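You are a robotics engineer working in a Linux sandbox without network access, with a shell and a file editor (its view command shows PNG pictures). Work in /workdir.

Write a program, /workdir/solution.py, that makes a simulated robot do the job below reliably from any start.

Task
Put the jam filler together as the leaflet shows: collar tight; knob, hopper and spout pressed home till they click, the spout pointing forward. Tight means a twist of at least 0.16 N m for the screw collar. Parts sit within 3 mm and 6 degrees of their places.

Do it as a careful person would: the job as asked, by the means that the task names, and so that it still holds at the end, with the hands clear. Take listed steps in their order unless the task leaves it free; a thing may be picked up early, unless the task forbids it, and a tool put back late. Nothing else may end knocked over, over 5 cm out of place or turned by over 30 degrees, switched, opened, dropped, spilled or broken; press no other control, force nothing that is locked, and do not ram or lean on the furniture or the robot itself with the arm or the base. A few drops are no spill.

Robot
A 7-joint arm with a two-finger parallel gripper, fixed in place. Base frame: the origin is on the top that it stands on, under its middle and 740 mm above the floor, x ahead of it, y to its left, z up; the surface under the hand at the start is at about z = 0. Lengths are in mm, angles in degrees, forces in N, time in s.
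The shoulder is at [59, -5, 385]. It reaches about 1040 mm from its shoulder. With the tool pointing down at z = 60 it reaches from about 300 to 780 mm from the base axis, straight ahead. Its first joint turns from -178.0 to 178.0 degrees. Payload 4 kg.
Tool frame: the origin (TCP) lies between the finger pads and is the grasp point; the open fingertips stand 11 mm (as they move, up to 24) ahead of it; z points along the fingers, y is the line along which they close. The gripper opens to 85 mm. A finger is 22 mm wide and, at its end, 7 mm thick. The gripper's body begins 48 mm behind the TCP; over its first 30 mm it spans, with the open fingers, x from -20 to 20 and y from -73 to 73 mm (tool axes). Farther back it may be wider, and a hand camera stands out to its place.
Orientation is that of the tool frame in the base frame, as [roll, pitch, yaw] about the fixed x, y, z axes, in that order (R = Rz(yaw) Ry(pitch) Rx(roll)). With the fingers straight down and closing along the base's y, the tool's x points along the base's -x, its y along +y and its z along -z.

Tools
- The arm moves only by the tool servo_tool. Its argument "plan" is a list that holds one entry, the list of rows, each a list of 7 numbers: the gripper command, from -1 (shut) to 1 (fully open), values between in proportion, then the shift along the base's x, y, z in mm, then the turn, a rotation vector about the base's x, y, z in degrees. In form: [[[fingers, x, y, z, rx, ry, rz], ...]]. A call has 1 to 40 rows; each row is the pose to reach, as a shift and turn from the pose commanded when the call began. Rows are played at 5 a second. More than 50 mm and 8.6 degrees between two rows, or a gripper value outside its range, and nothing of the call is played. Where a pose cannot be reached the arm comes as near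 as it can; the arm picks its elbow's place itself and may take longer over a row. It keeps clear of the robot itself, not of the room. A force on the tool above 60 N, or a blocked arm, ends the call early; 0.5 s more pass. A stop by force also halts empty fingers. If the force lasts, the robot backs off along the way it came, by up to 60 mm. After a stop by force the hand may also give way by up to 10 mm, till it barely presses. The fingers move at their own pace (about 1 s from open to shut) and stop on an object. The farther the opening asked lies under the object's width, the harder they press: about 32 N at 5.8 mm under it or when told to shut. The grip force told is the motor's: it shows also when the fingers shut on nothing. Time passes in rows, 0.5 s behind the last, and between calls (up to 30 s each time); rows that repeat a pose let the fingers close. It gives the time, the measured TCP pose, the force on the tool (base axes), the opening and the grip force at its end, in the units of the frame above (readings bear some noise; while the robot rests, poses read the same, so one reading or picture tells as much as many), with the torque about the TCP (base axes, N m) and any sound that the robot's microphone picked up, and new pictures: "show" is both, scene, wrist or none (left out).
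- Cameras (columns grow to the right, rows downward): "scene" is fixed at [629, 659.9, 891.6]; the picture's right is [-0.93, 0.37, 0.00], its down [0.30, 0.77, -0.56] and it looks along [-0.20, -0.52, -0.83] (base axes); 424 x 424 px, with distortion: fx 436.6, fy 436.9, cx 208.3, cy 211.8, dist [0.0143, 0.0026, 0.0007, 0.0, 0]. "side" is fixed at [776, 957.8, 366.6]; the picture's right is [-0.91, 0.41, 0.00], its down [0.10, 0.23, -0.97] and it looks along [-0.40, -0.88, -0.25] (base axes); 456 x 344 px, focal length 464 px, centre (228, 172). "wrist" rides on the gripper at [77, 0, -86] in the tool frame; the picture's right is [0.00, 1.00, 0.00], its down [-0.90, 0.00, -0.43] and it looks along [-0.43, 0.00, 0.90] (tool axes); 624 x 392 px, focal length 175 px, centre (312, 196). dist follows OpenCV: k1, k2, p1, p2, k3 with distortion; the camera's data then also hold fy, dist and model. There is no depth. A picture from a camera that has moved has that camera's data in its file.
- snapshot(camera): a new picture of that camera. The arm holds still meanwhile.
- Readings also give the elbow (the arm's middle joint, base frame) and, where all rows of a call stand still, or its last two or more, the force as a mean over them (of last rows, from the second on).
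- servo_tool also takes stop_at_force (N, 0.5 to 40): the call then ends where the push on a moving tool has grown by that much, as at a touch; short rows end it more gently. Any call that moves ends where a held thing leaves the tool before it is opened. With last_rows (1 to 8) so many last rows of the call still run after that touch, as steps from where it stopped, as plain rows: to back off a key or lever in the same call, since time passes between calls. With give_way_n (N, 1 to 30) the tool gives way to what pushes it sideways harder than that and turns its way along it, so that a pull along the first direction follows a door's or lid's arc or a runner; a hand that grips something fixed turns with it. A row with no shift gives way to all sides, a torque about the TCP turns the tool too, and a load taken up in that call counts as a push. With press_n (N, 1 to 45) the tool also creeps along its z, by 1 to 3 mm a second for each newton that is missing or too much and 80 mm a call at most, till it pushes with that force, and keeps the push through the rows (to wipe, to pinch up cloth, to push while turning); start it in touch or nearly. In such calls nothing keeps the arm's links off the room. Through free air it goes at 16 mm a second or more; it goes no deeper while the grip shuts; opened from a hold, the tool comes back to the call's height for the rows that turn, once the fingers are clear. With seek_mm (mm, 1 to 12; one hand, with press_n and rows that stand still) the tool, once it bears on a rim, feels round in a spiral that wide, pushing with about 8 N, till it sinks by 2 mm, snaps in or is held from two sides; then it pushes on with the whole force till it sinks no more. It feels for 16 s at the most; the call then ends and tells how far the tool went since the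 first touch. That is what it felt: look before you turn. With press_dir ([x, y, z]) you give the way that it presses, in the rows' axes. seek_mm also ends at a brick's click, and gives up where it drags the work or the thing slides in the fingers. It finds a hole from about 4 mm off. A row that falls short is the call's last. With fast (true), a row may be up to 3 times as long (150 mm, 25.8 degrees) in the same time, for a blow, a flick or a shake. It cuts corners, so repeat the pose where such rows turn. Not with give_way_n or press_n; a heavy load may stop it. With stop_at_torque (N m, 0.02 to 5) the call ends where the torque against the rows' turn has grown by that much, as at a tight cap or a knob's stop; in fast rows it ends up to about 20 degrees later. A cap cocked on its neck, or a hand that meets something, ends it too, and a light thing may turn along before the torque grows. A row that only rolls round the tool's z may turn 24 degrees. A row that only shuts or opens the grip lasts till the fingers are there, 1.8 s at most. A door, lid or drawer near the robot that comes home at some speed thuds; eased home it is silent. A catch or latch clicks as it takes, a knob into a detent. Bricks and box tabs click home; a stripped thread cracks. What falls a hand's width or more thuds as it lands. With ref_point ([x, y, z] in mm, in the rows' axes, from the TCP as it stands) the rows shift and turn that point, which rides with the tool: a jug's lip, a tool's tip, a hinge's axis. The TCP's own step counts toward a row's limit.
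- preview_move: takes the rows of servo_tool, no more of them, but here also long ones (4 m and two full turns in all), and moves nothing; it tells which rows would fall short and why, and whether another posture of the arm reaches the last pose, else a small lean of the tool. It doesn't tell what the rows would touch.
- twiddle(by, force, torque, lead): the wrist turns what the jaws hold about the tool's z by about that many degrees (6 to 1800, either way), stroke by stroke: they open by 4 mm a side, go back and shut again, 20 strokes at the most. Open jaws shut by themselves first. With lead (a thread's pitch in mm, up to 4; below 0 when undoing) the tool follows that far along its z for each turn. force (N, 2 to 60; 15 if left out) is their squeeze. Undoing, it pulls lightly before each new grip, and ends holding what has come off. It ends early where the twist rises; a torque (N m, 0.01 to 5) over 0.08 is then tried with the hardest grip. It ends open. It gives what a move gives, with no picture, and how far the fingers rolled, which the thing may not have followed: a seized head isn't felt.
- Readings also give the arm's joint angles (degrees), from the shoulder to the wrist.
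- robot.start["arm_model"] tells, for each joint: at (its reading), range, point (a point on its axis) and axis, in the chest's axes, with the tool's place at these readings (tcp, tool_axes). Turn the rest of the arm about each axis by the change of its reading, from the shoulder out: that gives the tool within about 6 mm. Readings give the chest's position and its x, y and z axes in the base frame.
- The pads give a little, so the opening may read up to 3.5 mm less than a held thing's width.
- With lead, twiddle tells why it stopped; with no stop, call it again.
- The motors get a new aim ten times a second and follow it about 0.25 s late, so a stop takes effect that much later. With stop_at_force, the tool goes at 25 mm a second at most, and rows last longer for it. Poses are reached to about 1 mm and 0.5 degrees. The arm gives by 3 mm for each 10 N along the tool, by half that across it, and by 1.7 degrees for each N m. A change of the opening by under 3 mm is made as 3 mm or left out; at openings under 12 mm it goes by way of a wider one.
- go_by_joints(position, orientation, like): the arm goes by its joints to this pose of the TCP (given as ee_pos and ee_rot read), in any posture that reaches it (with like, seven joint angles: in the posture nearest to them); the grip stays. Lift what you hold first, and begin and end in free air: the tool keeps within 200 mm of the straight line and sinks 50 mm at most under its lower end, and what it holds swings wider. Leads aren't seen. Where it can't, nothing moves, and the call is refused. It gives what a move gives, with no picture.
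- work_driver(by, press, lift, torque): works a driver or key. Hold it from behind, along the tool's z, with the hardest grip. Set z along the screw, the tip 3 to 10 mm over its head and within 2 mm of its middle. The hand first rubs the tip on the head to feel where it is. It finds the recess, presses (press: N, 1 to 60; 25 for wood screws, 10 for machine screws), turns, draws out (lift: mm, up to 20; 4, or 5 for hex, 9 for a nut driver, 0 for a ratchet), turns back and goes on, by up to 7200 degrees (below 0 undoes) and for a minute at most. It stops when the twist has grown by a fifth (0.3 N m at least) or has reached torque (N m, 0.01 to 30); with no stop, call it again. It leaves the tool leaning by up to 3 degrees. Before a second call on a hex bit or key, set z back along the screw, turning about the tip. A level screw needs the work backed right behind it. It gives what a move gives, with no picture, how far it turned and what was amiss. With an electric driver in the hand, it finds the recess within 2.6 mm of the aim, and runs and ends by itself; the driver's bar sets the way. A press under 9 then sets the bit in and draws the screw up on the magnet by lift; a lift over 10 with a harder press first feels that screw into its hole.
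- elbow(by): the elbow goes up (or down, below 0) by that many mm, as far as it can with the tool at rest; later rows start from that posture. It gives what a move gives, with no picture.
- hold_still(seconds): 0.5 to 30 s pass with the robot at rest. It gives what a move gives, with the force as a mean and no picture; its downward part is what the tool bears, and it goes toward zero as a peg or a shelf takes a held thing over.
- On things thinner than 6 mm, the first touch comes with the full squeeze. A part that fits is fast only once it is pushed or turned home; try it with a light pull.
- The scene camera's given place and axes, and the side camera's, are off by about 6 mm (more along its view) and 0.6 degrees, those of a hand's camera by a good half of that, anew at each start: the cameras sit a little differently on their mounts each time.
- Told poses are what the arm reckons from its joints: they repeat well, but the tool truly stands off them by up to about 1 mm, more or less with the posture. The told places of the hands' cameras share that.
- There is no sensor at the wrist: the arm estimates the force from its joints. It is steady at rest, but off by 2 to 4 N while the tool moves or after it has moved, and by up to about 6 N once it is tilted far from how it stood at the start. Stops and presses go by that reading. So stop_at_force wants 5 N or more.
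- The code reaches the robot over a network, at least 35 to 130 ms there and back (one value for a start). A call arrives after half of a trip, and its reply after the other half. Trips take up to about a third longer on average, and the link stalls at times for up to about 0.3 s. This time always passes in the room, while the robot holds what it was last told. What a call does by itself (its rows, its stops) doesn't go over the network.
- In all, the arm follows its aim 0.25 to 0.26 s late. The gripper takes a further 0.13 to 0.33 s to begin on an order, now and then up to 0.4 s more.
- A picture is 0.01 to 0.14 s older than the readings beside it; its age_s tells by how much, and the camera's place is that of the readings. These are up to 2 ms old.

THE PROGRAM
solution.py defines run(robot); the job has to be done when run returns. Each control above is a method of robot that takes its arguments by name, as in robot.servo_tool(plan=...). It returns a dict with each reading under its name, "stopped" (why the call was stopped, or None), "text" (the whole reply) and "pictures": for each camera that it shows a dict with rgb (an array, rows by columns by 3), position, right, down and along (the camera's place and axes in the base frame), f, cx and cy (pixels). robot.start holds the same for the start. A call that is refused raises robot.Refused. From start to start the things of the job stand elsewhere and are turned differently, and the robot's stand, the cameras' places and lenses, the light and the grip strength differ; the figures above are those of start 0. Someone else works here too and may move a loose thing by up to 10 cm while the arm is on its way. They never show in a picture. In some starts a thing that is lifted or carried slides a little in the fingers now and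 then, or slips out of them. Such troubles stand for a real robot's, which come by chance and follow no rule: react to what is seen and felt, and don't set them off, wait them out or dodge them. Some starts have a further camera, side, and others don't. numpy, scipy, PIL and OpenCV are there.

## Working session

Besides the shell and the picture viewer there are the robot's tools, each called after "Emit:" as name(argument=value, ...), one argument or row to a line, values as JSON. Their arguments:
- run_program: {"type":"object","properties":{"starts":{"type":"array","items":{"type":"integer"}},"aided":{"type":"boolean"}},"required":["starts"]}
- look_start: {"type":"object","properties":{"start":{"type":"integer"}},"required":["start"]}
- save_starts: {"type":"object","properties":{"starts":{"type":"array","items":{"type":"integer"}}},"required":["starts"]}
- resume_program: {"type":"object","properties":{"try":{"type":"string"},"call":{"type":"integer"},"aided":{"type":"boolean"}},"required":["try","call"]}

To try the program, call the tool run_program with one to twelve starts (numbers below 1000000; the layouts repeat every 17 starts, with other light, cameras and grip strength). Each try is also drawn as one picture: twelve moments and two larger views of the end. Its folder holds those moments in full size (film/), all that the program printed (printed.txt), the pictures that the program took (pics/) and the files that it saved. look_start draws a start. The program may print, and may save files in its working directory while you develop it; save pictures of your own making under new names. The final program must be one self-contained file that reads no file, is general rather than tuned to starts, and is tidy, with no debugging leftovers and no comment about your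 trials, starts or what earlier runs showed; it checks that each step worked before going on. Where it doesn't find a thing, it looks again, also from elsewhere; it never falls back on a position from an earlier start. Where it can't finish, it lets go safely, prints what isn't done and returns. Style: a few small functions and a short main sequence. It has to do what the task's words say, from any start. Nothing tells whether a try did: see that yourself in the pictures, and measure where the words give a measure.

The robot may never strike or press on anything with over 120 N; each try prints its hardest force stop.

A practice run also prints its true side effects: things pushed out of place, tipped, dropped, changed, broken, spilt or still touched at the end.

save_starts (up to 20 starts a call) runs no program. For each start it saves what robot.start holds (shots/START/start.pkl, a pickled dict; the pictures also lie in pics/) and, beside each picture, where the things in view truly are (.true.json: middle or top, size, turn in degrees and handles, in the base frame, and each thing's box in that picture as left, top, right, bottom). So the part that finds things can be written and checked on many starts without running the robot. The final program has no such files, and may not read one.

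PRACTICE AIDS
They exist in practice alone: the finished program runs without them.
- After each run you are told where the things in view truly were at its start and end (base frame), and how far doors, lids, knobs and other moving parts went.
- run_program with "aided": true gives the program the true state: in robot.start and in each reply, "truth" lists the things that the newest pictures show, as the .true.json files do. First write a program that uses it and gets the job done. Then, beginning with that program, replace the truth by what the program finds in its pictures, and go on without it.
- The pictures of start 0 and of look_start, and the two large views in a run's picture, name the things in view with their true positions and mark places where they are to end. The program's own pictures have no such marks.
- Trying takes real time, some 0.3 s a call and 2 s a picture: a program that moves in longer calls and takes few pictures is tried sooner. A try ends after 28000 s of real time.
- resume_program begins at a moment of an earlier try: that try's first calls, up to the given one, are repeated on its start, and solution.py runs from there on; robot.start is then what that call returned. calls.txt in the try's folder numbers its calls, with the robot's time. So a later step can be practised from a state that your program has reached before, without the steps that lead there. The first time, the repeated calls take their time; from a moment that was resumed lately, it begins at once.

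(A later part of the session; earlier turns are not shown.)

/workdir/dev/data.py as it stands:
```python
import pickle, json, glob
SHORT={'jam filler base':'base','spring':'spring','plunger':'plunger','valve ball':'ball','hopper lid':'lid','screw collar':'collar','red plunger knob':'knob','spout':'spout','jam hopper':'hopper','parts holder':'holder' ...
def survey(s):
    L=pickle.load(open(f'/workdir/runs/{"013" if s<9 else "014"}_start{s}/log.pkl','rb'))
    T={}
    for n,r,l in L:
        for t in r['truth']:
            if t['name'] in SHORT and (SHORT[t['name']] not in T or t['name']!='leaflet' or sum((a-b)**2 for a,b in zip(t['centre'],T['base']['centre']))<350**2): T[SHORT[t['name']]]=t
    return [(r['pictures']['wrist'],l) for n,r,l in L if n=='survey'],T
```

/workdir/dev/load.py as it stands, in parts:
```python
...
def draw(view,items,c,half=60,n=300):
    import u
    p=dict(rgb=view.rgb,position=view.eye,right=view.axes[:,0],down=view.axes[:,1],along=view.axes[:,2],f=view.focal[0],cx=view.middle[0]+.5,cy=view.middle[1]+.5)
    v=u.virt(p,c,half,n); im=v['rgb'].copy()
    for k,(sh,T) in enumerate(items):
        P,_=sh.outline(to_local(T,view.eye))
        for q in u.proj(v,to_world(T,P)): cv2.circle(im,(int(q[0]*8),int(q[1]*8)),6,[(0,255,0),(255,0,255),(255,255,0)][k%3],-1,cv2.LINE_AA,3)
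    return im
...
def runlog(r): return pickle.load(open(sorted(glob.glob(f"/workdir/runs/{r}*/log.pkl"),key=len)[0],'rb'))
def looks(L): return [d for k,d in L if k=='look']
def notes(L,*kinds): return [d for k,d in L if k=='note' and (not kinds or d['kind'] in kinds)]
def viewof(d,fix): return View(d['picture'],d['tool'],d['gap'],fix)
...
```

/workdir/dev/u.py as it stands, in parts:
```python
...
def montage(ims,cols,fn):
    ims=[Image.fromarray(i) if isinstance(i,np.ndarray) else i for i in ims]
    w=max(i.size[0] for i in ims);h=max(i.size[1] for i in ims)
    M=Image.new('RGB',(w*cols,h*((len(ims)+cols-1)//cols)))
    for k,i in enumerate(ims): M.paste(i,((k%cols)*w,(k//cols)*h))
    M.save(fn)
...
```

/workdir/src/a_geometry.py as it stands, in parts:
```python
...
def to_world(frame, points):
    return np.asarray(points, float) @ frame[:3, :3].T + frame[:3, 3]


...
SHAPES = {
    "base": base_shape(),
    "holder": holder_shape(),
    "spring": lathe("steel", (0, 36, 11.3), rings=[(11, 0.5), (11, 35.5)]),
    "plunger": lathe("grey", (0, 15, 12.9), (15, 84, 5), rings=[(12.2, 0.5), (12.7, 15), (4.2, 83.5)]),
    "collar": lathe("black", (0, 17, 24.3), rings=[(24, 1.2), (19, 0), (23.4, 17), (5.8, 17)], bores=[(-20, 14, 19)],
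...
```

Emit:
run_program(
  starts=[53,81,98,84,83,80,78,73,74,88,94,69],
  aided=true,
)

```text
start 53: the program ran to its end; ended at 751 s after 353 calls; force stops 0; side effects: none; picture: runs/032_start53/film.png
truly, at the start (base frame, mm): jam filler base middle [512.0, 37.0, 53.0], turned -133.0 degrees; spring middle [399.0, 178.0, 18.0], turned -157.0 degrees; plunger middle [340.0, -16.0, 42.0], turned -50.0 degrees; valve ball middle [430.0, -96.0, 9.0], turned 115.0 degrees; hopper lid middle [470.0, 218.0, 17.0], turned 45.0 degrees; screw collar middle [373.0, 107.0, 9.0], turned 21.0 degrees; red plunger knob middle [318.0, -84.0, 14.0], turned 166.0 degrees; spout middle [509.0, 317.0, 7.0], turned -57.0 degrees; jam hopper middle [696.0, 136.0, 60.0], turned 45.0 degrees; window gable middle [285.0, -349.0, 62.0], turned -135.0 degrees; door gable middle [255.0, -319.0, 62.0], turned -135.0 degrees; leaflet middle [626.0, -175.0, 133.0], turned -135.0 degrees; gingerbread wall middle [226.0, -289.0, 40.0], turned -135.0 degrees; gingerbread chimney middle [283.0, -184.0, 20.0], turned -135.0 degrees; biscuit rack middle [240.0, -304.0, 10.0], turned -135.0 degrees; gingerbread wall middle [196.0, -260.0, 40.0], turned -135.0 degrees
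truly, at the end (base frame, mm): jam filler base middle [512.0, 37.0, 53.0], turned -133.0 degrees; spring middle [496.0, 19.0, 63.0], turned -154.0 degrees; plunger middle [495.0, 19.0, 123.0], turned -47.0 degrees; hopper lid middle [550.0, 78.0, 155.0], turned 47.0 degrees; screw collar middle [495.0, 19.0, 102.0], turned -1.0 degrees; red plunger knob middle [495.0, 19.0, 167.0], turned 171.0 degrees; spout middle [443.0, 1.0, 74.0], turned -131.0 degrees; jam hopper middle [550.0, 78.0, 95.0], turned 10.0 degrees; parts holder middle [643.0, 188.0, 13.0], turned -135.0 degrees; leaflet middle [626.0, -175.0, 133.0], turned -135.0 degrees
The jam filler is put together.

start 81: the program ran to its end; ended at 1056 s after 313 calls; force stops 0; side effects: none; picture: runs/032_start81/film.png
truly, at the start (base frame, mm): jam filler base middle [315.0, 483.0, 53.0], turned -88.0 degrees; spring middle [425.0, 390.0, 18.0], turned -97.0 degrees; plunger middle [437.0, 441.0, 42.0], turned 144.0 degrees; valve ball middle [134.0, 656.0, 9.0], turned 82.0 degrees; hopper lid middle [156.0, 409.0, 17.0], turned 28.0 degrees; screw collar middle [179.0, 287.0, 9.0], turned -150.0 degrees; red plunger knob middle [344.0, 272.0, 14.0], turned -49.0 degrees; spout middle [393.0, 733.0, -13.0], turned 171.0 degrees; jam hopper middle [390.0, 655.0, 60.0], turned 90.0 degrees; leaflet middle [575.0, 456.0, 133.0], turned -90.0 degrees; gingerbread chimney middle [330.0, 170.0, 20.0], turned -90.0 degrees; door gable middle [406.0, 55.0, 62.0], turned -90.0 degrees; window gable middle [448.0, 55.0, 62.0], turned -90.0 degrees; gingerbread wall middle [364.0, 55.0, 40.0], turned -90.0 degrees; gingerbread wall middle [322.0, 55.0, 40.0], turned -90.0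 degrees; biscuit rack middle [385.0, 55.0, 10.0], turned -90.0 degrees
truly, at the end (base frame, mm): jam filler base middle [315.0, 483.0, 53.0], turned -88.0 degrees; spring middle [317.0, 458.0, 63.0], turned -91.0 degrees; plunger middle [316.0, 458.0, 123.0], turned 149.0 degrees; valve ball middle [134.0, 656.0, 9.0], turned 82.0 degrees; hopper lid middle [156.0, 409.0, 17.0], turned 28.0 degrees; screw collar middle [316.0, 458.0, 102.0], turned -148.0 degrees; red plunger knob middle [316.0, 458.0, 167.0], turned -53.0 degrees; spout middle [398.0, 745.0, -13.0], turned 175.0 degrees; jam hopper middle [87.0, 544.0, 50.0], turned -111.0 degrees; parts holder middle [315.0, 655.0, 13.0], turned -90.0 degrees; leaflet middle [575.0, 456.0, 133.0], turned -90.0 degrees; gingerbread chimney middle [330.0, 170.0, 20.0], turned -90.0 degrees
e it lies
spout: the spout can't be got at where it lies
spout: the spout can't be got at where it lies
spout: the spout can't be got at where it lies
spout: the spout can't be got at where it lies
spout: the spout can't be got at where it lies
spout: the spout can't be got at where it lies
spout: the spout can't be got at where it lies
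spout: the spout can't be got at where it lies
spout: the spout can't be got at where it lies
Not done: install spout, install ball, install hopper, install lid

start 98: the program ran to its end; ended at 397 s after 174 calls; force stops 8, the hardest at 82 N; side effects: none; picture: runs/032_start98/film.png
truly, at the start (base frame, mm): jam filler base middle [315.0, 483.0, 53.0], turned -88.0 degrees; spring middle [425.0, 390.0, 18.0], turned -97.0 degrees; plunger middle [436.0, 441.0, 42.0], turned 144.0 degrees; valve ball middle [134.0, 656.0, 9.0], turned 82.0 degrees; hopper lid middle [156.0, 409.0, 17.0], turned 28.0 degrees; screw collar middle [179.0, 287.0, 9.0], turned -150.0 degrees; red plunger knob middle [344.0, 272.0, 14.0], turned -49.0 degrees; spout middle [393.0, 733.0, -13.0], turned 171.0 degrees; jam hopper middle [390.0, 655.0, 60.0], turned 90.0 degrees
truly, at the end (base frame, mm): jam filler base middle [315.0, 483.0, 53.0], turned -88.0 degrees; spring middle [314.0, 452.0, 113.0], turned -89.0 degrees; plunger middle [436.0, 441.0, 42.0], turned 144.0 degrees; valve ball middle [134.0, 656.0, 9.0], turned 82.0 degrees; hopper lid middle [156.0, 409.0, 17.0], turned 28.0 degrees; screw collar middle [179.0, 287.0, 9.0], turned -150.0 degrees; red plunger knob middle [344.0, 272.0, 14.0], turned -49.0 degrees; spout middle [393.0, 733.0, -13.0], turned 171.0 degrees; jam hopper middle [390.0, 655.0, 60.0], turned 90.0 degrees; leaflet middle [598.0, -184.0, 133.0], turned -90.0 degrees; gingerbread man middle [368.0, -385.0, 44.0], turned -90.0 degrees; iced cake board middle [320.0, -185.0, 11.0], turned -90.0 degrees; biscuit rack middle [368.0, -385.0, 10.0], turned -90.0 degrees; gingerbread fence middle [284.0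, -385.0, 29.0], turned -90.0 degrees; window gable middle [448.0, 55.0, 62.0], turned -90.0 degrees; door gable middle [406.0, 55.0, 62.0], turned -90.0 degrees
ts limit at 64 N (the readings are from after the stop); the comman
spring: the arm didn't get there (stopped in row 10: the force on the tool passed its limit at 82 N (the readings are from after the stop); the comman
spring: the arm didn't get there (stopped in row 10: the force on the tool passed its limit at 72 N (the readings are from after the stop); the comman
Not done: install spring, install plunger, install collar, install knob, install spout, install ball, install hopper, install lid

start 84: the program ran to its end; ended at 2043 s after 1048 calls; force stops 0; side effects: none; picture: runs/032_start84/film.png
truly, at the start (base frame, mm): jam filler base middle [344.0, 555.0, 53.0], turned -93.0 degrees; spring middle [440.0, 426.0, 18.0], turned -52.0 degrees; plunger middle [186.0, 474.0, 42.0], turned 86.0 degrees; valve ball middle [193.0, 680.0, 9.0], turned -146.0 degrees; hopper lid middle [206.0, 580.0, 17.0], turned 97.0 degrees; screw collar middle [242.0, 398.0, 9.0], turned 23.0 degrees; red plunger knob middle [117.0, 682.0, 14.0], turned -10.0 degrees; spout middle [193.0, 811.0, 7.0], turned -65.0 degrees; jam hopper middle [413.0, 763.0, 60.0], turned 97.0 degrees; gingerbread roof middle [215.0, 234.0, 10.0], turned -90.0 degrees; gingerbread chimney middle [330.0, 270.0, 20.0], turned -90.0 degrees
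truly, at the end (base frame, mm): jam filler base middle [344.0, 555.0, 53.0], turned -93.0 degrees; plunger middle [343.0, 530.0, 123.0], turned 92.0 degrees; valve ball middle [347.0, 611.0, 35.0], turned -151.0 degrees; hopper lid middle [207.0, 595.0, 17.0], turned 104.0 degrees; screw collar middle [343.0, 530.0, 102.0], turned 28.0 degrees; red plunger knob middle [343.0, 530.0, 167.0], turned -11.0 degrees; spout middle [314.0, 482.0, 74.0], turned -92.0 degrees; jam hopper middle [254.0, 545.0, 63.0], turned -160.0 degrees; gingerbread chimney middle [330.0, 270.0, 20.0], turned -90.0 degrees; leaflet middle [587.0, 518.0, 133.0], turned -89.0 degrees; parts holder middle [339.0, 754.0, 13.0], turned -84.0 degrees; gingerbread roof middle [215.0, 234.0, 10.0], turned -90.0 degrees; gingerbread wall middle [322.0, 155.0, 40.0], turned -90.0 degrees
hopper: the hopper left the fingers
hopper: the hopper wasn't found
hopper: the hopper wasn't found
hopper: the hopper wasn't found
hopper: the hopper wasn't found
hopper: the hopper wasn't found
hopper: the hopper wasn't found
hopper: the hopper wasn't found
hopper: the hopper wasn't found
hopper: the hopper wasn't found
Not done: install hopper, install lid

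start 83: the program ran to its end; ended at 853 s after 397 calls; force stops 0; side effects: none; picture: runs/032_start83/film.png
truly, at the start (base frame, mm): jam filler base middle [624.0, -290.0, 53.0], turned 177.0 degrees; spring middle [594.0, -126.0, 18.0], turned -101.0 degrees; plunger middle [450.0, -160.0, 42.0], turned -12.0 degrees; valve ball middle [561.0, -195.0, 9.0], turned -158.0 degrees; hopper lid middle [722.0, -161.0, 17.0], turned 1.0 degrees; screw collar middle [446.0, -350.0, 9.0], turned 69.0 degrees; red plunger knob middle [770.0, -18.0, 14.0], turned 100.0 degrees; spout middle [628.0, -404.0, 9.0], turned 107.0 degrees; jam hopper middle [840.0, -296.0, 60.0], turned -1.0 degrees; window gable middle [205.0, -398.0, 62.0], turned 180.0 degrees; door gable middle [205.0, -356.0, 62.0], turned 180.0 degrees; gingerbread wall middle [205.0, -314.0, 40.0], turned 180.0 degrees; gingerbread chimney middle [320.0, -280.0, 20.0], turned 180.0 degrees; biscuit rack middle [205.0, -335.0, 10.0], turned 180.0 degrees; gingerbread wall middle [205.0, -272.0, 40.0], turned 180.0 degrees; leaflet middle [630.0, -533.0, 133.0], turned 180.0 degrees
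truly, at the end (base frame, mm): jam filler base middle [625.0, -290.0, 53.0], turned 177.0 degrees; spring middle [601.0, -288.0, 63.0], turned -85.0 degrees; plunger middle [599.0, -288.0, 123.0], turned -17.0 degrees; valve ball middle [681.0, -292.0, 35.0], turned -161.0 degrees; hopper lid middle [680.0, -293.0, 155.0], turned 2.0 degrees; screw collar middle [600.0, -288.0, 102.0], turned 64.0 degrees; red plunger knob middle [599.0, -288.0, 167.0], turned 106.0 degrees; spout middle [552.0, -259.0, 74.0], turned 179.0 degrees; jam hopper middle [679.0, -293.0, 95.0], turned 33.0 degrees; leaflet middle [630.0, -533.0, 133.0], turned 180.0 degrees; parts holder middle [841.0, -221.0, 13.0], turned 179.0 degrees; gingerbread chimney middle [320.0, -280.0, 20.0], turned 180.0 degrees; gingerbread roof middle [284.0, -165.0, 10.0], turned 180.0 degrees
collar: the collar isn't where it was
The jam filler is put together.

start 80: the program ran to its end; ended at 918 s after 390 calls; force stops 0; side effects: none; picture: runs/032_start80/film.png
truly, at the start (base frame, mm): jam filler base middle [298.0, 623.0, 53.0], turned -87.0 degrees; spring middle [140.0, 492.0, 18.0], turned -38.0 degrees; plunger middle [235.0, 460.0, 42.0], turned -55.0 degrees; valve ball middle [122.0, 729.0, 9.0], turned 85.0 degrees; hopper lid middle [83.0, 593.0, 17.0], turned 120.0 degrees; screw collar middle [299.0, 434.0, 9.0], turned 12.0 degrees; red plunger knob middle [382.0, 465.0, 14.0], turned -58.0 degrees; spout middle [131.0, 815.0, 11.0], turned 175.0 degrees; jam hopper middle [275.0, 792.0, 60.0], turned 174.0 degrees; gingerbread chimney middle [280.0, 320.0, 20.0], turned -90.0 degrees; gingerbread roof middle [165.0, 284.0, 10.0], turned -90.0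 degrees; leaflet middle [537.0, 574.0, 133.0], turned -91.0 degrees; gingerbread wall middle [272.0, 205.0, 40.0], turned -90.0 degrees; gingerbread wall middle [314.0, 205.0, 40.0], turned -90.0 degrees; door gable middle [356.0, 205.0, 62.0], turned -90.0 degrees; parts holder middle [265.0, 805.0, 13.0], turned -90.0 degrees
truly, at the end (base frame, mm): jam filler base middle [298.0, 623.0, 53.0], turned -87.0 degrees; spring middle [300.0, 599.0, 63.0], turned -35.0 degrees; plunger middle [299.0, 598.0, 123.0], turned -57.0 degrees; valve ball middle [295.0, 679.0, 35.0], turned -20.0 degrees; hopper lid middle [296.0, 678.0, 155.0], turned 107.0 degrees; screw collar middle [299.0, 598.0, 102.0], turned 17.0 degrees; red plunger knob middle [299.0, 598.0, 167.0], turned -63.0 degrees; spout middle [275.0, 549.0, 74.0], turned -87.0 degrees; jam hopper middle [296.0, 678.0, 95.0], turned -75.0 degrees; leaflet middle [537.0, 574.0, 133.0], turned -91.0 degrees; parts holder middle [264.0, 805.0, 13.0], turned -90.0 degrees; gingerbread chimney middle [280.0, 320.0, 20.0], turned -90.0 degrees
hopper: the arm didn't get there (blocked or out of reach)
The jam filler is put together.

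start 78: the program ran to its end; ended at 780 s after 365 calls; force stops 0; side effects: none; picture: runs/032_start78/film.png
truly, at the start (base frame, mm): jam filler base middle [647.0, 237.0, 53.0], turned -135.0 degrees; spring middle [497.0, 288.0, 18.0], turned 88.0 degrees; plunger middle [532.0, 103.0, 42.0], turned 53.0 degrees; valve ball middle [746.0, 461.0, 9.0], turned 165.0 degrees; hopper lid middle [561.0, 415.0, 17.0], turned -149.0 degrees; screw collar middle [700.0, 141.0, 9.0], turned -150.0 degrees; red plunger knob middle [476.0, 204.0, 14.0], turned -42.0 degrees; spout middle [440.0, 362.0, 7.0], turned 151.0 degrees; jam hopper middle [810.0, 329.0, 60.0], turned 45.0 degrees; gingerbread roof middle [317.0, 84.0, 10.0], turned -135.0 degrees; gingerbread chimney middle [424.0, 28.0, 20.0], turned -135.0 degrees
truly, at the end (base frame, mm): jam filler base middle [647.0, 237.0, 53.0], turned -135.0 degrees; spring middle [629.0, 219.0, 63.0], turned 70.0 degrees; plunger middle [629.0, 219.0, 123.0], turned 51.0 degrees; hopper lid middle [686.0, 277.0, 155.0], turned -153.0 degrees; screw collar middle [629.0, 219.0, 102.0], turned -149.0 degrees; red plunger knob middle [629.0, 219.0, 167.0], turned -38.0 degrees; spout middle [577.0, 204.0, 74.0], turned -135.0 degrees; jam hopper middle [686.0, 276.0, 95.0], turned 162.0 degrees; leaflet middle [791.0, 36.0, 133.0], turned -135.0 degrees; parts holder middle [756.0, 382.0, 13.0], turned -135.0 degrees; gingerbread chimney middle [424.0, 28.0, 20.0], turned -135.0 degrees
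The jam filler is put together.

start 73: the program ran to its end; ended at 887 s after 401 calls; force stops 0; side effects: none; picture: runs/032_start73/film.png
truly, at the start (base frame, mm): jam filler base middle [548.0, 106.0, 53.0], turned 44.0 degrees; spring middle [479.0, -49.0, 18.0], turned 23.0 degrees; plunger middle [392.0, 49.0, 42.0], turned 44.0 degrees; valve ball middle [545.0, 347.0, 9.0], turned -167.0 degrees; hopper lid middle [440.0, 273.0, 17.0], turned 112.0 degrees; screw collar middle [565.0, -49.0, 9.0], turned 122.0 degrees; red plunger knob middle [411.0, -144.0, 14.0], turned -27.0 degrees; spout middle [676.0, 44.0, 7.0], turned 44.0 degrees; jam hopper middle [761.0, 176.0, 60.0], turned 34.0 degrees
truly, at the end (base frame, mm): jam filler base middle [548.0, 106.0, 53.0], turned 44.0 degrees; plunger middle [566.0, 124.0, 123.0], turned 42.0 degrees; hopper lid middle [509.0, 67.0, 155.0], turned 113.0 degrees; screw collar middle [566.0, 123.0, 102.0], turned 129.0 degrees; red plunger knob middle [566.0, 124.0, 167.0], turned -30.0 degrees; spout middle [618.0, 137.0, 74.0], turned 42.0 degrees; jam hopper middle [509.0, 68.0, 95.0], turned 28.0 degrees; gingerbread chimney middle [354.0, -113.0, 20.0], turned -135.0 degrees; leaflet middle [720.0, -105.0, 133.0], turned -135.0 degrees; parts holder middle [719.0, 238.0, 13.0], turned -146.0 degrees; gingerbread roof middle [247.0, -57.0, 10.0], turned -135.0 degrees; gingerbread wall middle [267.0, -189.0, 40.0], turned -135.0 degrees
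The jam filler is put together.

start 74: the program ran to its end; ended at 770 s after 357 calls; force stops 0; side effects: none; picture: runs/032_start74/film.png
truly, at the start (base frame, mm): jam filler base middle [483.0, 23.0, 53.0], turned -138.0 degrees; spring middle [621.0, -8.0, 18.0], turned -15.0 degrees; plunger middle [320.0, -1.0, 42.0], turned 174.0 degrees; valve ball middle [474.0, 180.0, 9.0], turned 25.0 degrees; hopper lid middle [361.0, 236.0, 17.0], turned 112.0 degrees; screw collar middle [387.0, 97.0, 9.0], turned -168.0 degrees; red plunger knob middle [323.0, -129.0, 14.0], turned 118.0 degrees; spout middle [584.0, 320.0, 7.0], turned -63.0 degrees; jam hopper middle [689.0, 115.0, 60.0], turned 44.0 degrees; parts holder middle [637.0, 169.0, 13.0], turned -136.0 degrees
truly, at the end (base frame, mm): jam filler base middle [483.0, 23.0, 53.0], turned -138.0 degrees; spring middle [465.0, 6.0, 63.0], turned -24.0 degrees; plunger middle [465.0, 6.0, 123.0], turned 177.0 degrees; valve ball middle [524.0, 60.0, 35.0], turned 7.0 degrees; hopper lid middle [524.0, 60.0, 155.0], turned 109.0 degrees; screw collar middle [465.0, 6.0, 102.0], turned -167.0 degrees; red plunger knob middle [465.0, 6.0, 167.0], turned 116.0 degrees; spout middle [412.0, -7.0, 74.0], turned -138.0 degrees; jam hopper middle [524.0, 60.0, 95.0], turned 32.0 degrees; parts holder middle [637.0, 169.0, 13.0], turned -136.0 degrees; leaflet middle [661.0, -158.0, 133.0], turned -134.0 degrees; gingerbread chimney middle [283.0, -184.0, 20.0], turned -135.0 degrees
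The jam filler is put together.

start 88: the program ran to its end; ended at 787 s after 361 calls; force stops 0; side effects: none; picture: runs/032_start88/film.png
truly, at the start (base frame, mm): jam filler base middle [321.0, -352.0, 53.0], turned -177.0 degrees; spring middle [287.0, -238.0, 18.0], turned 162.0 degrees; plunger middle [127.0, -281.0, 42.0], turned -139.0 degrees; valve ball middle [568.0, -302.0, 9.0], turned -67.0 degrees; hopper lid middle [391.0, -195.0, 17.0], turned 171.0 degrees; screw collar middle [183.0, -173.0, 9.0], turned -147.0 degrees; red plunger knob middle [271.0, -141.0, 14.0], turned 4.0 degrees; spout middle [318.0, -440.0, 12.0], turned -91.0 degrees; jam hopper middle [505.0, -390.0, 60.0], turned 0.0 degrees; parts holder middle [505.0, -315.0, 13.0], turned -180.0 degrees; leaflet middle [318.0, -586.0, 133.0], turned -179.0 degrees
truly, at the end (base frame, mm): jam filler base middle [321.0, -352.0, 53.0], turned -177.0 degrees; spring middle [297.0, -352.0, 63.0], turned 144.0 degrees; plunger middle [297.0, -353.0, 123.0], turned -122.0 degrees; valve ball middle [377.0, -348.0, 35.0], turned -23.0 degrees; hopper lid middle [377.0, -348.0, 155.0], turned 171.0 degrees; screw collar middle [296.0, -353.0, 102.0], turned -145.0 degrees; red plunger knob middle [297.0, -353.0, 167.0], turned 1.0 degrees; spout middle [247.0, -330.0, 74.0], turned -177.0 degrees; jam hopper middle [376.0, -348.0, 95.0], turned 1.0 degrees; leaflet middle [318.0, -586.0, 133.0], turned -179.0 degrees; parts holder middle [505.0, -314.0, 13.0], turned -180.0 degrees; gingerbread chimney middle [20.0, -330.0, 20.0], turned 180.0 degrees
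The jam filler is put together.

start 94: the program ran to its end; ended at 875 s after 384 calls; force stops 0; side effects: none; picture: runs/032_start94/film.png
truly, at the start (base frame, mm): jam filler base middle [586.0, -377.0, 53.0], turned 165.0 degrees; spring middle [372.0, -447.0, 18.0], turned 97.0 degrees; plunger middle [425.0, -189.0, 42.0], turned -94.0 degrees; valve ball middle [535.0, -257.0, 9.0], turned 176.0 degrees; hopper lid middle [652.0, -159.0, 17.0], turned -84.0 degrees; screw collar middle [535.0, -146.0, 9.0], turned -47.0 degrees; red plunger knob middle [395.0, -249.0, 14.0], turned -35.0 degrees; spout middle [738.0, -147.0, 8.0], turned -152.0 degrees; jam hopper middle [796.0, -269.0, 60.0], turned -77.0 degrees; gingerbread chimney middle [270.0, -330.0, 20.0], turned 180.0 degrees; leaflet middle [539.0, -584.0, 133.0], turned -180.0 degrees; door gable middle [155.0, -406.0, 62.0], turned 180.0 degrees; window gable middle [155.0, -448.0, 62.0], turned 180.0 degrees; gingerbread wall middle [155.0, -364.0, 40.0], turned 180.0 degrees; gingerbread wall middle [155.0, -322.0, 40.0], turned 180.0 degrees; biscuit rack middle [155.0, -385.0, 10.0], turned 180.0 degrees
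truly, at the end (base frame, mm): jam filler base middle [586.0, -377.0, 53.0], turned 165.0 degrees; spring middle [562.0, -372.0, 63.0], turned 116.0 degrees; plunger middle [562.0, -371.0, 123.0], turned -88.0 degrees; valve ball middle [641.0, -390.0, 35.0], turned 176.0 degrees; hopper lid middle [640.0, -392.0, 155.0], turned -85.0 degrees; screw collar middle [562.0, -371.0, 102.0], turned -53.0 degrees; red plunger knob middle [562.0, -371.0, 167.0], turned -37.0 degrees; spout middle [522.0, -334.0, 74.0], turned 166.0 degrees; jam hopper middle [640.0, -391.0, 95.0], turned -23.0 degrees; leaflet middle [539.0, -584.0, 133.0], turned -180.0 degrees; parts holder middle [773.0, -251.0, 13.0], turned -169.0 degrees; gingerbread chimney middle [270.0, -330.0, 20.0], turned 180.0 degrees
spring: the spring isn't where it was
hopper: the hopper left the fingers
The jam filler is put together.

start 69: the program ran to its end; ended at 848 s after 384 calls; force stops 0; side effects: none; picture: runs/032_start69/film.png
truly, at the start (base frame, mm): jam filler base middle [322.0, 559.0, 53.0], turned -91.0 degrees; spring middle [174.0, 517.0, 18.0], turned -69.0 degrees; plunger middle [416.0, 418.0, 42.0], turned -174.0 degrees; valve ball middle [270.0, 847.0, 9.0], turned -32.0 degrees; hopper lid middle [91.0, 672.0, 17.0], turned -10.0 degrees; screw collar middle [196.0, 424.0, 9.0], turned -17.0 degrees; red plunger knob middle [322.0, 370.0, 14.0], turned -33.0 degrees; spout middle [211.0, 731.0, 13.0], turned -114.0 degrees; jam hopper middle [362.0, 739.0, 60.0], turned 79.0 degrees; gingerbread roof middle [215.0, 234.0, 10.0], turned -90.0 degrees; parts holder middle [288.0, 753.0, 13.0], turned -101.0 degrees
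truly, at the end (base frame, mm): jam filler base middle [322.0, 559.0, 53.0], turned -91.0 degrees; spring middle [322.0, 532.0, 63.0], turned -61.0 degrees; plunger middle [322.0, 534.0, 123.0], turned -167.0 degrees; hopper lid middle [323.0, 615.0, 155.0], turned -9.0 degrees; screw collar middle [322.0, 534.0, 102.0], turned -20.0 degrees; red plunger knob middle [322.0, 534.0, 167.0], turned -34.0 degrees; spout middle [295.0, 488.0, 74.0], turned -95.0 degrees; jam hopper middle [323.0, 614.0, 95.0], turned 82.0 degrees; leaflet middle [578.0, 493.0, 133.0], turned -90.0 degrees; parts holder middle [287.0, 754.0, 13.0], turned -100.0 degrees; gingerbread chimney middle [330.0, 270.0, 20.0], turned -90.0 degrees
The jam filler is put together.
```

```bash
cd /workdir; cut -c1-190 runs/032_start98/trace.txt | head -60
```

```text
--- 0 survey base
 15  45s survey base 0.31 err [-0.8  0.8 -0.5] tilt 0/0 yaw -0.4 
 15  54s survey holder 0.20 err [-0.7  0.7 -0.5] tilt 0/0 
 15  73s survey hopper 0.44 err [-0.8  1.   0. ] tilt 0/0 
 15  83s survey lid 0.37 err [0.2 2.5 0. ] tilt 0/0 
 15  94s survey collar 0.46 err [-0.2  2.7 -0.5] tilt 0/0 
 15 106s survey knob 0.41 err [-1.6  3.6  0. ] tilt 0/0 
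 15 116s survey ball 0.39 err [0.8 0.9 0. ] tilt 0/0 
 15 130s survey plunger 0.26 err [-0.8  1.4  0. ] tilt 0/0 
 15 229s survey spout 0.11 err [1.5 1.1 0.9] tilt 88/90 yaw 1.0 
 15 239s survey spring 0.08 err [-3.6  3.6  0. ] tilt 0/0 
 23 315s refit base 0.32 err [-1.3  0.8 -0.7] tilt 0/0 yaw -0.4 sight 1.43
--- 23 lay_out spout
 29 365s close spout 0.08 err [-0.6 -0.2 -0.2] tilt 91/90 yaw 1.4 
 29 374s wider spout 0.11 err [  66.4 -155.3  -24.1] tilt 122/90 yaw 96.0 
 35 438s close spout 0.02 err [ -28.5 -188.6    8.2] tilt 66/90 yaw -163.1 
 35 472s wider spout 0.13 err [  7.6 -21.   25.3] tilt 98/90 yaw 112.5 
 41 530s close spout 0.06 err [-0.2  0.7 -0.1] tilt 90/90 yaw 2.5 
 41 543s wider spout 0.06 err [-0.2  0.7 -0.1] tilt 90/90 yaw 2.5 
--- 41 install spring
 45 591s close spring 0.24 err [-0.5 -2.5  0. ] tilt 0/0 
 45 592s plan spring 3.42  tilt 0 width 22.7 rank 0.0
 48 599s hover spring 0.23 err [-0.1  1.1  0. ] tilt 0/0 d [0.4 3.7 0. ] 
 58 615s held spring 0.29 err [-0.6 -3.2 -9.5] tilt 1/0 d [-0.2 -0.5 -9.2] 23.2
 58 615s refit base 0.44 err [-1.   0.8 -0.7] tilt 0/0 yaw -0.4 sight 0.65
 60 619s held spring 0.32 err [-1.2 -2.8 -8.8] tilt 1/0 d [ 0.   0.4 -0.1] 23.2
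 60 620s refit base 0.44 err [-0.9  0.8 -0.7] tilt 0/0 yaw -0.4 sight 0.60
 65 629s lower spring 4.91  True [-0.4  0.1] [1.4, 0.7, 0.5]
 69 635s refit base 0.43 err [-0.9  0.7 -0.7] tilt 0/0 yaw -0.5 sight 0.73
 69 635s seated spring 0.10 err [ -0.4   7.7 -50.1] tilt 0/38 d [-1.2  0.1  0.1] paint 0.73
 73 643s refit base 0.43 err [-0.8  0.7 -0.7] tilt 0/0 yaw -0.5 sight 1.46
 73 643s seated spring 0.11 err [  2.6   4.5 -50. ] tilt 0/38 d [ 1.7 -3.1  0.2] paint 0.54
spring: the spring doesn't sit in its place
 79 652s close spring 0.01 err [-13.  -10.7 -51. ] tilt 0/38 
 79 653s wider spring 0.01 err [-13.  -10.7 -51. ] tilt 0/38 
 93 681s survey spring 0.03 err [  15.4 -289.4  -95. ] tilt 0/38 
107 705s survey spring 0.06 err [ -93.4 -736.5 -101.9] tilt 90/38 
111 718s close spring 0.03 err [ -94.9 -736.1 -101.9] tilt 90/38 
111 719s wider spring 0.06 err [  56.5 -742.5  -95. ] tilt 0/38 
115 728s close spring 0.06 err [  55.9 -741.4 -101.9] tilt 90/38 
115 729s wider spring 0.06 err [  55.9 -741.4 -101.9] tilt 90/38 
115 729s plan spring 10.94  tilt 45 width 22.7 rank 0.5
117      * [] stopped in row 13: the force on the tool passed its limit at 72 N (the readings are from after the stop); the commanded pose is now the measured one [433.1, -380.5, 71.3] 39.7
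spring: the arm didn't get there (stopped in row 13: the force on the tool passed its limit at 72 N (the readings are from after the stop); the commanded pose is now the measured one)
124 745s close spring 0.06 err [  55.4 -734.  -101.9] tilt 90/38 
124 746s wider spring 0.06 err [  55.4 -734.  -101.9] tilt 90/38 
124 746s plan spring 10.92  tilt 45 width 22.7 rank 0.5
126      * [] stopped in row 15: the force on the tool passed its limit at 63 N (the readings are from after the stop); the commanded pose is now the measured one [439.5, -378.0, 69.5] 36.8
spring: the arm didn't get there (stopped in row 15: the force on the tool passed its limit at 63 N (the readings are from after the stop); the commanded pose is now the measured one)
133 764s close spring 0.06 err [  55.9 -734.1 -101.9] tilt 90/38 
133 765s wider spring 0.06 err [  55.9 -734.1 -101.9] tilt 90/38 
133 765s plan spring 10.92  tilt 45 width 22.7 rank 0.5
136 774s hover spring 0.20 err [  63.2 -732.  -101.9] tilt 90/38 d [7.3 2.1 0. ] 
spring: the spring isn't where it was
141      * [] stopped in row 10: the force on the tool passed its limit at 60 N (the readings are from after the stop); the commanded pose is now the measured one [511.3, -278.6, 92.6] 45.1
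spring: the arm didn't get there (stopped in row 10: the force on the tool passed its limit at 60 N (the readings are from after the stop); the commanded pose is now the measured one)
147      * [] stopped in row 10: the force on the tool passed its limit at 60 N (the readings are from after the stop); the commanded pose is now the measured one [511.5, -279.5, 96.9] 52.8
spring: the arm didn't get there (stopped in row 10: the force on the tool passed its limit at 60 N (the readings are from after the stop); the commanded pose is now the measured one)
153      * [] stopped in row 10: the force on the tool passed its limit at 69 N (the readings are from after the stop); the commanded pose is now the measured one [511.4, -280.0, 100.1] 61.1
spring: the arm didn't get there (stopped in row 10: the force on the tool passed its limit at 69 N (the readings are from after the stop); the commanded pose is now the measured one)
```

View /workdir/runs/032_start98/film.png

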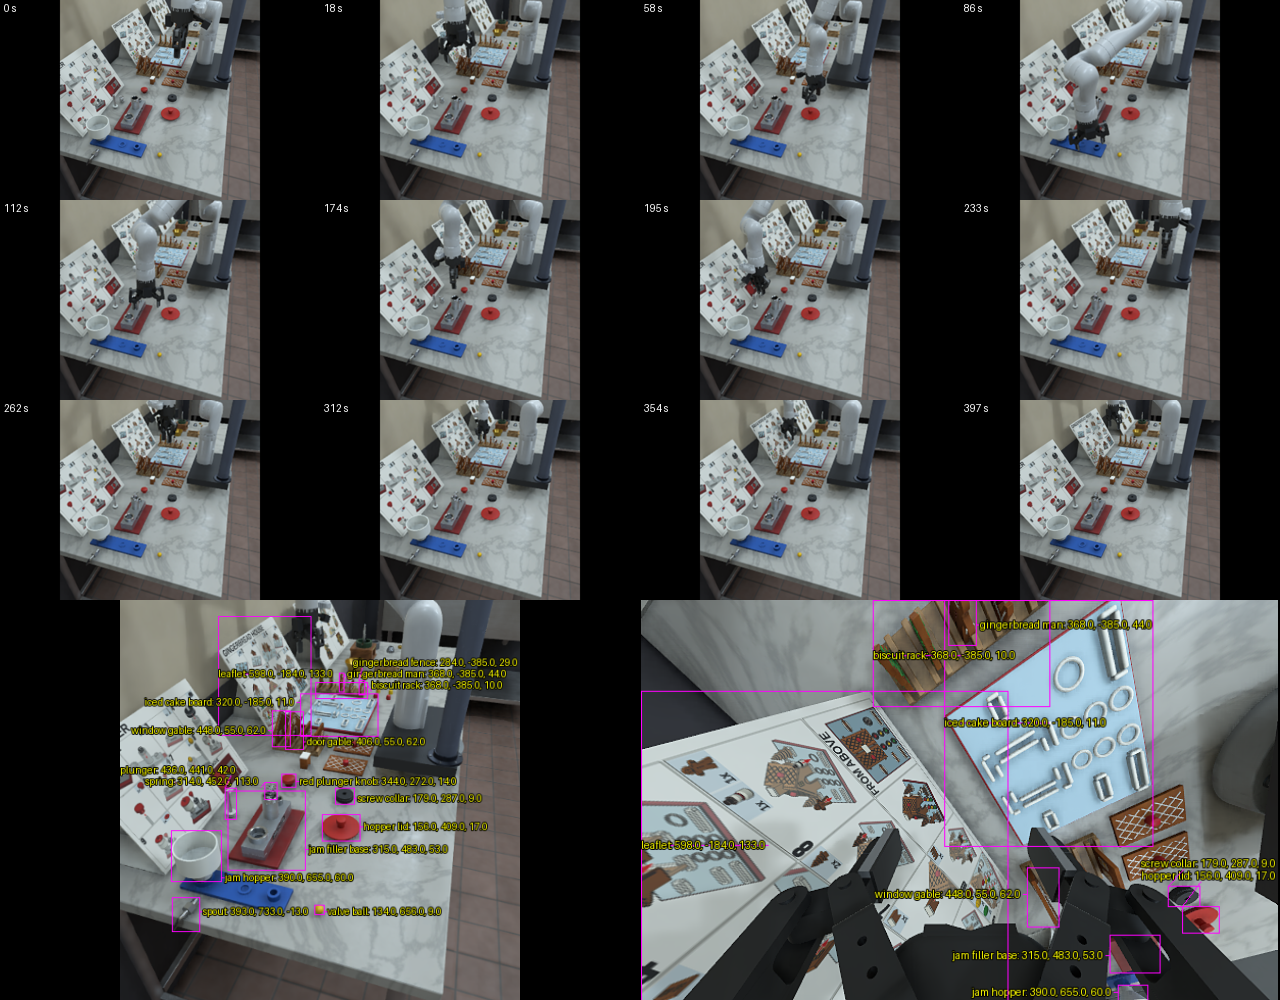

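```bash
cd /workdir && grep "spout\|^---\|\*\|hopper" runs/032_start81/trace.txt | cut -c1-150 | head -36; sed -n '/install hopper/,$p' runs/032_start84/trace.txt | cut -c1-150 | head -32; grep -B8 -A6 "didn't get" runs/032_start80/trace.txt | cut -c1-150
```

```text
--- 0 survey base
 15 119s survey hopper 0.48 err [1.6 0.1 0. ] tilt 0/0 
 15 262s survey spout 0.12 err [ 5.7 -0.9  1.6] tilt 90/90 yaw 2.8 
--- 23 lay_out spout
 29 388s close spout 0.10 err [ 2.7 -2.2 -0.2] tilt 90/90 yaw -0.3 
 29 411s wider spout 0.10 err [ 2.7 -2.2 -0.2] tilt 90/90 yaw -0.3 
--- 29 install spring
--- 55 install plunger
--- 85 install collar
--- 135 install knob
178      * ['heard: snap'] None [317.3, 460.8, 204.5] 0.0
--- 183 install spout
189 997s close spout 0.08 err [ 1.9 -2.1 -0.3] tilt 91/90 yaw 2.2 
189 1003s wider spout 0.08 err [ 1.9 -2.1 -0.3] tilt 91/90 yaw 2.2 
193 1065s close hopper 0.47 err [ 1.5 -0.4  0. ] tilt 0/0 
193 1080s aside hopper 6.02  width 5 rank 0.0 z 0.3
196 1097s hover hopper 0.48 err [ 1.3 -0.3  0. ] tilt 0/0 d [-0.2  0.1  0. ] 
213 1144s close spout 0.09 err [ 1.1 -1.8 -0.6] tilt 90/90 yaw -0.3 
213 1161s wider spout 0.09 err [ 1.1 -1.8 -0.6] tilt 90/90 yaw -0.3 
213 1192s push spout -48.16  [-65.   6.   0.] (3, 30, 0, 60, 15)
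226 1245s close spout 0.15 err [ 0.2 -0.6 -0.9] tilt 90/90 yaw 0.3 
226 1265s push spout -51.86  [65. -6.  0.] (15, 30, 0, 60, 15)
239 1312s close spout 0.13 err [ 1.6 -1.6 -0.4] tilt 90/90 yaw -0.8 
spout: the spout can't be got at where it lies
247 1367s close spout 0.13 err [ 2.1 -1.9 -0.4] tilt 90/90 yaw -0.5 
spout: the spout can't be got at where it lies
255 1419s close spout 0.14 err [ 2.  -1.9 -0.2] tilt 91/90 yaw -0.2 
spout: the spout can't be got at where it lies
263 1476s close spout 0.13 err [ 1.9 -1.6 -0.4] tilt 91/90 yaw -0.4 
spout: the spout can't be got at where it lies
271 1534s close spout 0.13 err [ 2.  -1.7 -0.4] tilt 91/90 yaw -0.4 
spout: the spout can't be got at where it lies
279 1583s close spout 0.13 err [ 2.6 -1.8 -0. ] tilt 91/90 yaw 0.1 
spout: the spout can't be got at where it lies
287 1627s close spout 0.13 err [ 2.1 -1.7 -0.3] tilt 91/90 yaw -0.5 
spout: the spout can't be got at where it lies
--- 266 install hopper
270 1056s close hopper 0.47 err [-0.  -1.1  0. ] tilt 0/0 
270 1085s aside hopper 12.43  width 5 rank 0.5 z 0.8
273 1101s hover hopper 0.52 err [-0.1 -2.1  0. ] tilt 0/0 d [-0.1 -1.   0. ] 
282      * ['heard: thud'] stopped in row 34: the held thing left the tool; the commanded pose is now the measured one [75.9, 465.2, 297.0] 0.0
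hopper: the hopper left the fingers
288 1143s close hopper 0.05 err [-181.7  -95.9  -13. ] tilt 0/156 
288 1146s wider hopper 0.05 err [-18.4 -86.5 -13. ] tilt 180/156 
288 1146s wider hopper 0.07 err [-18.6 -86.9 -13.1] tilt 178/156 anyhow
302 1195s survey hopper 0.10 err [-10.5   6.4 -13. ] tilt 0/156 
316 1230s survey hopper 0.09 err [-16.3 -17.9 -13. ] tilt 0/156 
330 1266s survey hopper 0.13 err [-24.9  -7.1 -25.2] tilt 61/156 
344 1299s survey hopper 0.11 err [ -9.6   5.6 -13. ] tilt 0/156 
358 1331s survey hopper 0.12 err [ -4.9   2.9 -13. ] tilt 0/156 
hopper: the hopper wasn't found
374 1367s survey hopper 0.10 err [ 13.3   3.  -25.2] tilt 61/156 
388 1402s survey hopper 0.10 err [  8.6 -11.1 -25.2] tilt 61/156 
402 1435s survey hopper 0.09 err [-16.9 -16.5 -13. ] tilt 0/156 
416 1476s survey hopper 0.13 err [ 13.9  -8.1 -25.2] tilt 61/156 
430 1516s survey hopper 0.10 err [ -7.5   5.6 -13. ] tilt 0/156 
444 1557s survey hopper 0.13 err [  0.2 -19.4 -25.2] tilt 61/156 
hopper: the hopper wasn't found
460 1595s survey hopper 0.11 err [ 14.7   2.2 -25.2] tilt 61/156 
474 1629s survey hopper 0.10 err [ 10.7  -9.2 -25.2] tilt 61/156 
488 1659s survey hopper 0.08 err [153.4 209.9  -3. ] tilt 0/156 
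502 1690s survey hopper 0.13 err [-24.1  -7.8 -25.2] tilt 61/156 
516 1721s survey hopper 0.11 err [ -9.5   5.4 -13. ] tilt 0/156 
530 1754s survey hopper 0.13 err [  0.2 -20.8 -25.2] tilt 61/156 
hopper: the hopper wasn't found
546 1785s survey hopper 0.11 err [ 13.9   1.3 -25.2] tilt 61/156 
560 1814s survey hopper 0.09 err [ 11.   -8.9 -25.2] tilt 61/156 
574 1843s survey hopper 0.08 err [152.4 211.   -3. ] tilt 0/156 
284 1283s refit base 0.49 err [ 1.6 -1.   0. ] tilt 0/0 yaw -0.3 sight 0.39
289 1291s lower ball -5.34  False [0.4 0.6] [0.3, -0.4, 1.4]
293 1298s refit base 0.50 err [ 1.5 -0.9  0.1] tilt 0/0 yaw -0.3 sight 0.49
293 1298s seated ball 0.52 err [ 1.5 -0.   0.6] tilt 0/17 d [-1.4  0.9 -0. ] paint 0.91
--- 293 install hopper
297 1309s close hopper 0.47 err [1.2 0.1 0. ] tilt 0/0 
297 1331s aside hopper 13.21  width 5 rank 0.5 z 0.6
300 1344s hover hopper 0.55 err [ 1.2 -0.6  0. ] tilt 0/0 d [-0.  -0.8  0. ] 
hopper: the arm didn't get there (blocked or out of reach)
320 1401s close hopper 0.42 err [ 1.3 -0.6  0. ] tilt 0/0 
320 1403s plan hopper 3.73  tilt 0 width 5 rank 0.0
323 1411s hover hopper 0.49 err [ 1.1 -0.9  0. ] tilt 0/0 d [-0.2 -0.2  0. ] 
333 1438s held hopper 0.31 err [1.2 0.3 0.5] tilt 0/0 d [ 0.2 -0.8 -0.3] 4.7
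333 1438s refit base 0.41 err [ 1.4 -0.7  0.1] tilt 0/0 yaw -0.3 sight 0.43
335 1443s held hopper 0.38 err [1.3 0.5 0.1] tilt 0/0 d [-0.  -0.2 -0.1] 4.7
```

```bash
cd /workdir && cat dev/t18.py | head -20; python dev/t18.py 032_start81 214 240 | cut -c1-200; python dev/t18.py 032_start80 305 314 | cut -c1-200; python dev/t18.py 032_start84 276 284 | cut -c1-200
```

```text
# print moves: python dev/t18.py run from to
exec(open('/workdir/dev/load.py').read())
for k,d in runlog(sys.argv[1]):
    if k=='move' and int(sys.argv[2])<=d['call']<=int(sys.argv[3]):
        p=d['reply']; T=toolof(p); ex=[l for l in p['text'].split('\n') if not l.startswith(('clock','ee_','ft_','finger_gap','grip_f','joint','elbow','chest','mean force'))]
        print(d['call'],np.round(p['ee_pos']),np.round(p['ee_rot']),np.round(p['joint angles']),p['finger_gap'],np.ravel(posture(T[None])).round(),' '.join(ex)[:170])
214 [370. 552.  96.] [-180.   -0.    7.] [ 62.  62.   2.  62.  -3.  56. -52.] 0.0 [-54.  46.] 
215 [408. 722. 116.] [-180.  -15.   60.] [64. 78. -3. 22.  5. 65. -6.] 0.0 [-4.  0.] 
216 [408. 721.  33.] [-180.  -15.   60.] [64. 85. -3. 21.  5. 59. -6.] 0.0 [-4. -0.] 
217 [343. 727.  34.] [180. -15.  60.] [ 69.  79.  -2.  35.   6.  51. -12.] 0.0 [-8. 11.] 
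218 [346. 726.  34.] [180. -15.  60.] [ 69.  80.  -2.  35.   6.  51. -12.] 0.0 [-8. 10.] 
219 [347. 726. 116.] [180. -15.  60.] [ 69.  73.  -2.  35.   6.  57. -12.] 0.0 [-8. 11.] 
220 [347. 726. 116.] [180. -15.  60.] [ 69.  73.  -2.  35.   6.  57. -12.] 49.9 [-8. 11.] 
221 [309. 662. 124.] [180.  -0.  69.] [68. 73. -5. 31.  5. 76. -1.] 49.9 [0. 7.] 
223 [253. 614.  62.] [-180.    0.  130.] [ 66.  68. -15.  58.  17.  56.  48.] 49.9 [57. 40.] 
225 [423. 578.  96.] [180.   0.  39.] [ 58.  70.   2.  44.  -2.  66. -18.] 49.9 [-19.  20.] 
227 [423. 578.  96.] [180.   0.  39.] [ 58.  70.   2.  44.  -2.  66. -18.] 0.0 [-19.  20.] 
228 [299. 742. 116.] [180. -15.  60.] [ 74.  73.   2.  34.   2.  58. -14.] 0.0 [-11.  10.] 
229 [300. 741.  34.] [-180.  -15.   60.] [ 74.  79.   2.  36.   2.  50. -15.] 0.0 [-12.  11.] 
230 [364. 736.  34.] [180. -15.  60.] [ 68.  84.   1.  25.   2.  57. -10.] 0.0 [-7.  2.] 
231 [361. 735.  34.] [180. -15.  60.] [ 69.  83.   1.  26.   2.  56. -10.] 0.0 [-7.  3.] 
232 [360. 735. 115.] [180. -15.  60.] [ 69.  76.   1.  27.   2.  62. -10.] 0.0 [-7.  4.] 
233 [360. 736. 115.] [180. -15.  60.] [69. 76.  1. 27.  2. 62. -9.] 49.9 [-7.  4.] 
234 [365. 710. 104.] [-180.  -18.   67.] [66. 69. -2. 46.  3. 47. -1.] 49.9 [-0. 23.] 
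236 [289. 624.  61.] [180.   0. 127.] [ 66.  70. -10.  51.  11.  59.  52.] 49.9 [57. 30.] 
238 [368. 562.  96.] [-180.   -0.    7.] [ 68.  64.  15.  60. -16.  58. -45.] 49.9 [-54.  41.] 
240 [368. 562.  96.] [-180.   -0.    7.] [ 68.  64.  15.  60. -16.  58. -45.] 58.1 [-54.  41.] 
305 [231. 794. 125.] [180. -45.  75.] [ 82.  64.   6.  73.   6.  -2. -14.] 19.1 [-3. 64.] 
306 [231. 794. 125.] [180. -45.  74.] [ 82.  64.   6.  73.   6.  -2. -14.] 4.3 [-3. 64.] 
307 [230. 794. 138.] [180. -45.  74.] [ 82.  62.   6.  73.   6.  -0. -13.] 4.3 [-3. 65.] 
308 [230. 794. 157.] [180. -45.  74.] [ 82.  60.   5.  74.   6.   1. -13.] 4.3 [-3. 65.] 
309 [112. 476. 257.] [180. -31.  45.] [  88.   25.  -15.  117.   62.   37. -106.] 3.9 [-46.  25.] out of reach, approached as far as the arm can: row 32 (row 32: the arm would meet the robot's body; s
310 [112. 476. 288.] [180. -31.  45.] [ 86.  22. -18. 114.  55.  40. -99.] 3.9 [-45.  27.] 
311 [111. 476. 144.] [-180.  -45.   44.] [  73.   62.  -51.  126.  111.   82. -155.] 3.9 [-61.  15.] 
312 [113. 476. 114.] [-180.  -45.   44.] [  74.   66.  -48.  126.  115.   83. -158.] 3.9 [-63.  15.] 
313 [113. 476. 114.] [180. -45.  44.] [  74.   66.  -48.  126.  115.   84. -158.] 12.1 [-63.  15.] 
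314 [ 92. 456. 142.] [-180.  -45.   44.] [  77.   63.  -51.  128.  109.   86. -160.] 12.1 [-66.  12.] 
276 [369. 762. 125.] [180. -45.  76.] [ 60.  66. -11.  69. -26.   2.  41.] 19.1 [ 8. 58.] 
277 [369. 764. 125.] [-180.  -45.   76.] [ 60.  66. -10.  68. -26.   3.  41.] 19.1 [ 7. 57.] 
278 [369. 763. 126.] [-180.  -45.   76.] [ 60.  66. -10.  69. -26.   3.  41.] 19.1 [ 7. 57.] 
279 [368. 762. 125.] [-180.  -45.   75.] [ 59.  66. -12.  69. -26.   2.  42.] 3.9 [ 7. 58.] 
280 [369. 762. 137.] [-180.  -45.   75.] [ 60.  64. -11.  70. -26.   3.  41.] 3.9 [ 7. 59.] 
281 [369. 762. 158.] [-180.  -45.   75.] [ 60.  62.  -9.  70. -27.   5.  40.] 3.9 [ 7. 59.] 
282 [ 76. 465. 297.] [180. -14.  45.] [ 69.  26. -36. 102.  34.  54. -76.] 0.0 [-45.  39.] heard: thud stopped in row 34: the held thing left the tool; the commanded pose is now the measured one
283 [ 76. 465. 297.] [180. -14.  45.] [ 70.  26. -36. 102.  34.  54. -76.] 8.1 [-45.  39.] 
284 [ 74. 464. 307.] [180. -14.  45.] [ 69.  25. -36. 101.  33.  55. -75.] 8.1 [-45.  40.] 
```

```bash
cd /workdir && cat > dev/t39.py <<'E'
exec(open('/workdir/dev/load.py').read())
ims=[]
L=runlog('032_start84'); fix=notes(L)[-1]['fix']; LK=[d for d in looks(L) if 288<=d['call']<=302]
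c=np.array(LK[-1]['truth']['hopper']['centre']); print(LK[-1]['truth']['hopper'],LK[-1]['truth']['lid'])
for lk in (LK[1],LK[3],LK[5],LK[7]): ims.append(draw(viewof(lk,fix),[],c,130,300))
L=runlog('032_start98'); fix=notes(L)[-1]['fix']
for n in notes(L,'close','hover'):
    if n['name']=='spring' and n['call']<50:
        for lk in [d for d in looks(L) if d['call']<=n['call']][-(2 if n['kind']=='close' else 1):]: ims.append(draw(viewof(lk,fix),[(SHAPES['spring'],n['frame'])],to_world(n['frame'],[0,0,18]),45,300))
lk=[d for d in looks(L) if d['call']==79][0]; ims.append(draw(viewof(lk,fix),[],np.array([314,455,105.]),60,300))
for n in notes(L,'wider')[:2]:
    for lk in [d for d in looks(L) if d['call']<=n['call']][-2:]: ims.append(draw(viewof(lk,fix),[(SHAPES['spout'],n['frame'])],to_world(n['frame'],[0,-10,35]),80,300))
montage(ims,4,'/tmp/m.png')
E
python dev/t39.py
```

```text
{'name': 'jam hopper', 'centre': [254.0, 545.0, 63.0], 'size': [89.0, 89.0, 100.0], 'yaw': -160.0, 'tilt': 156, 'foot_top_z': [-7.0, 134.0]} {'name': 'hopper lid', 'centre': [207.0, 595.0, 17.0], 'size': [92.0, 92.0, 34.0], 'yaw': 104.0, 'tilt': 0, 'foot_top_z': [0.0, 34.0]}
```

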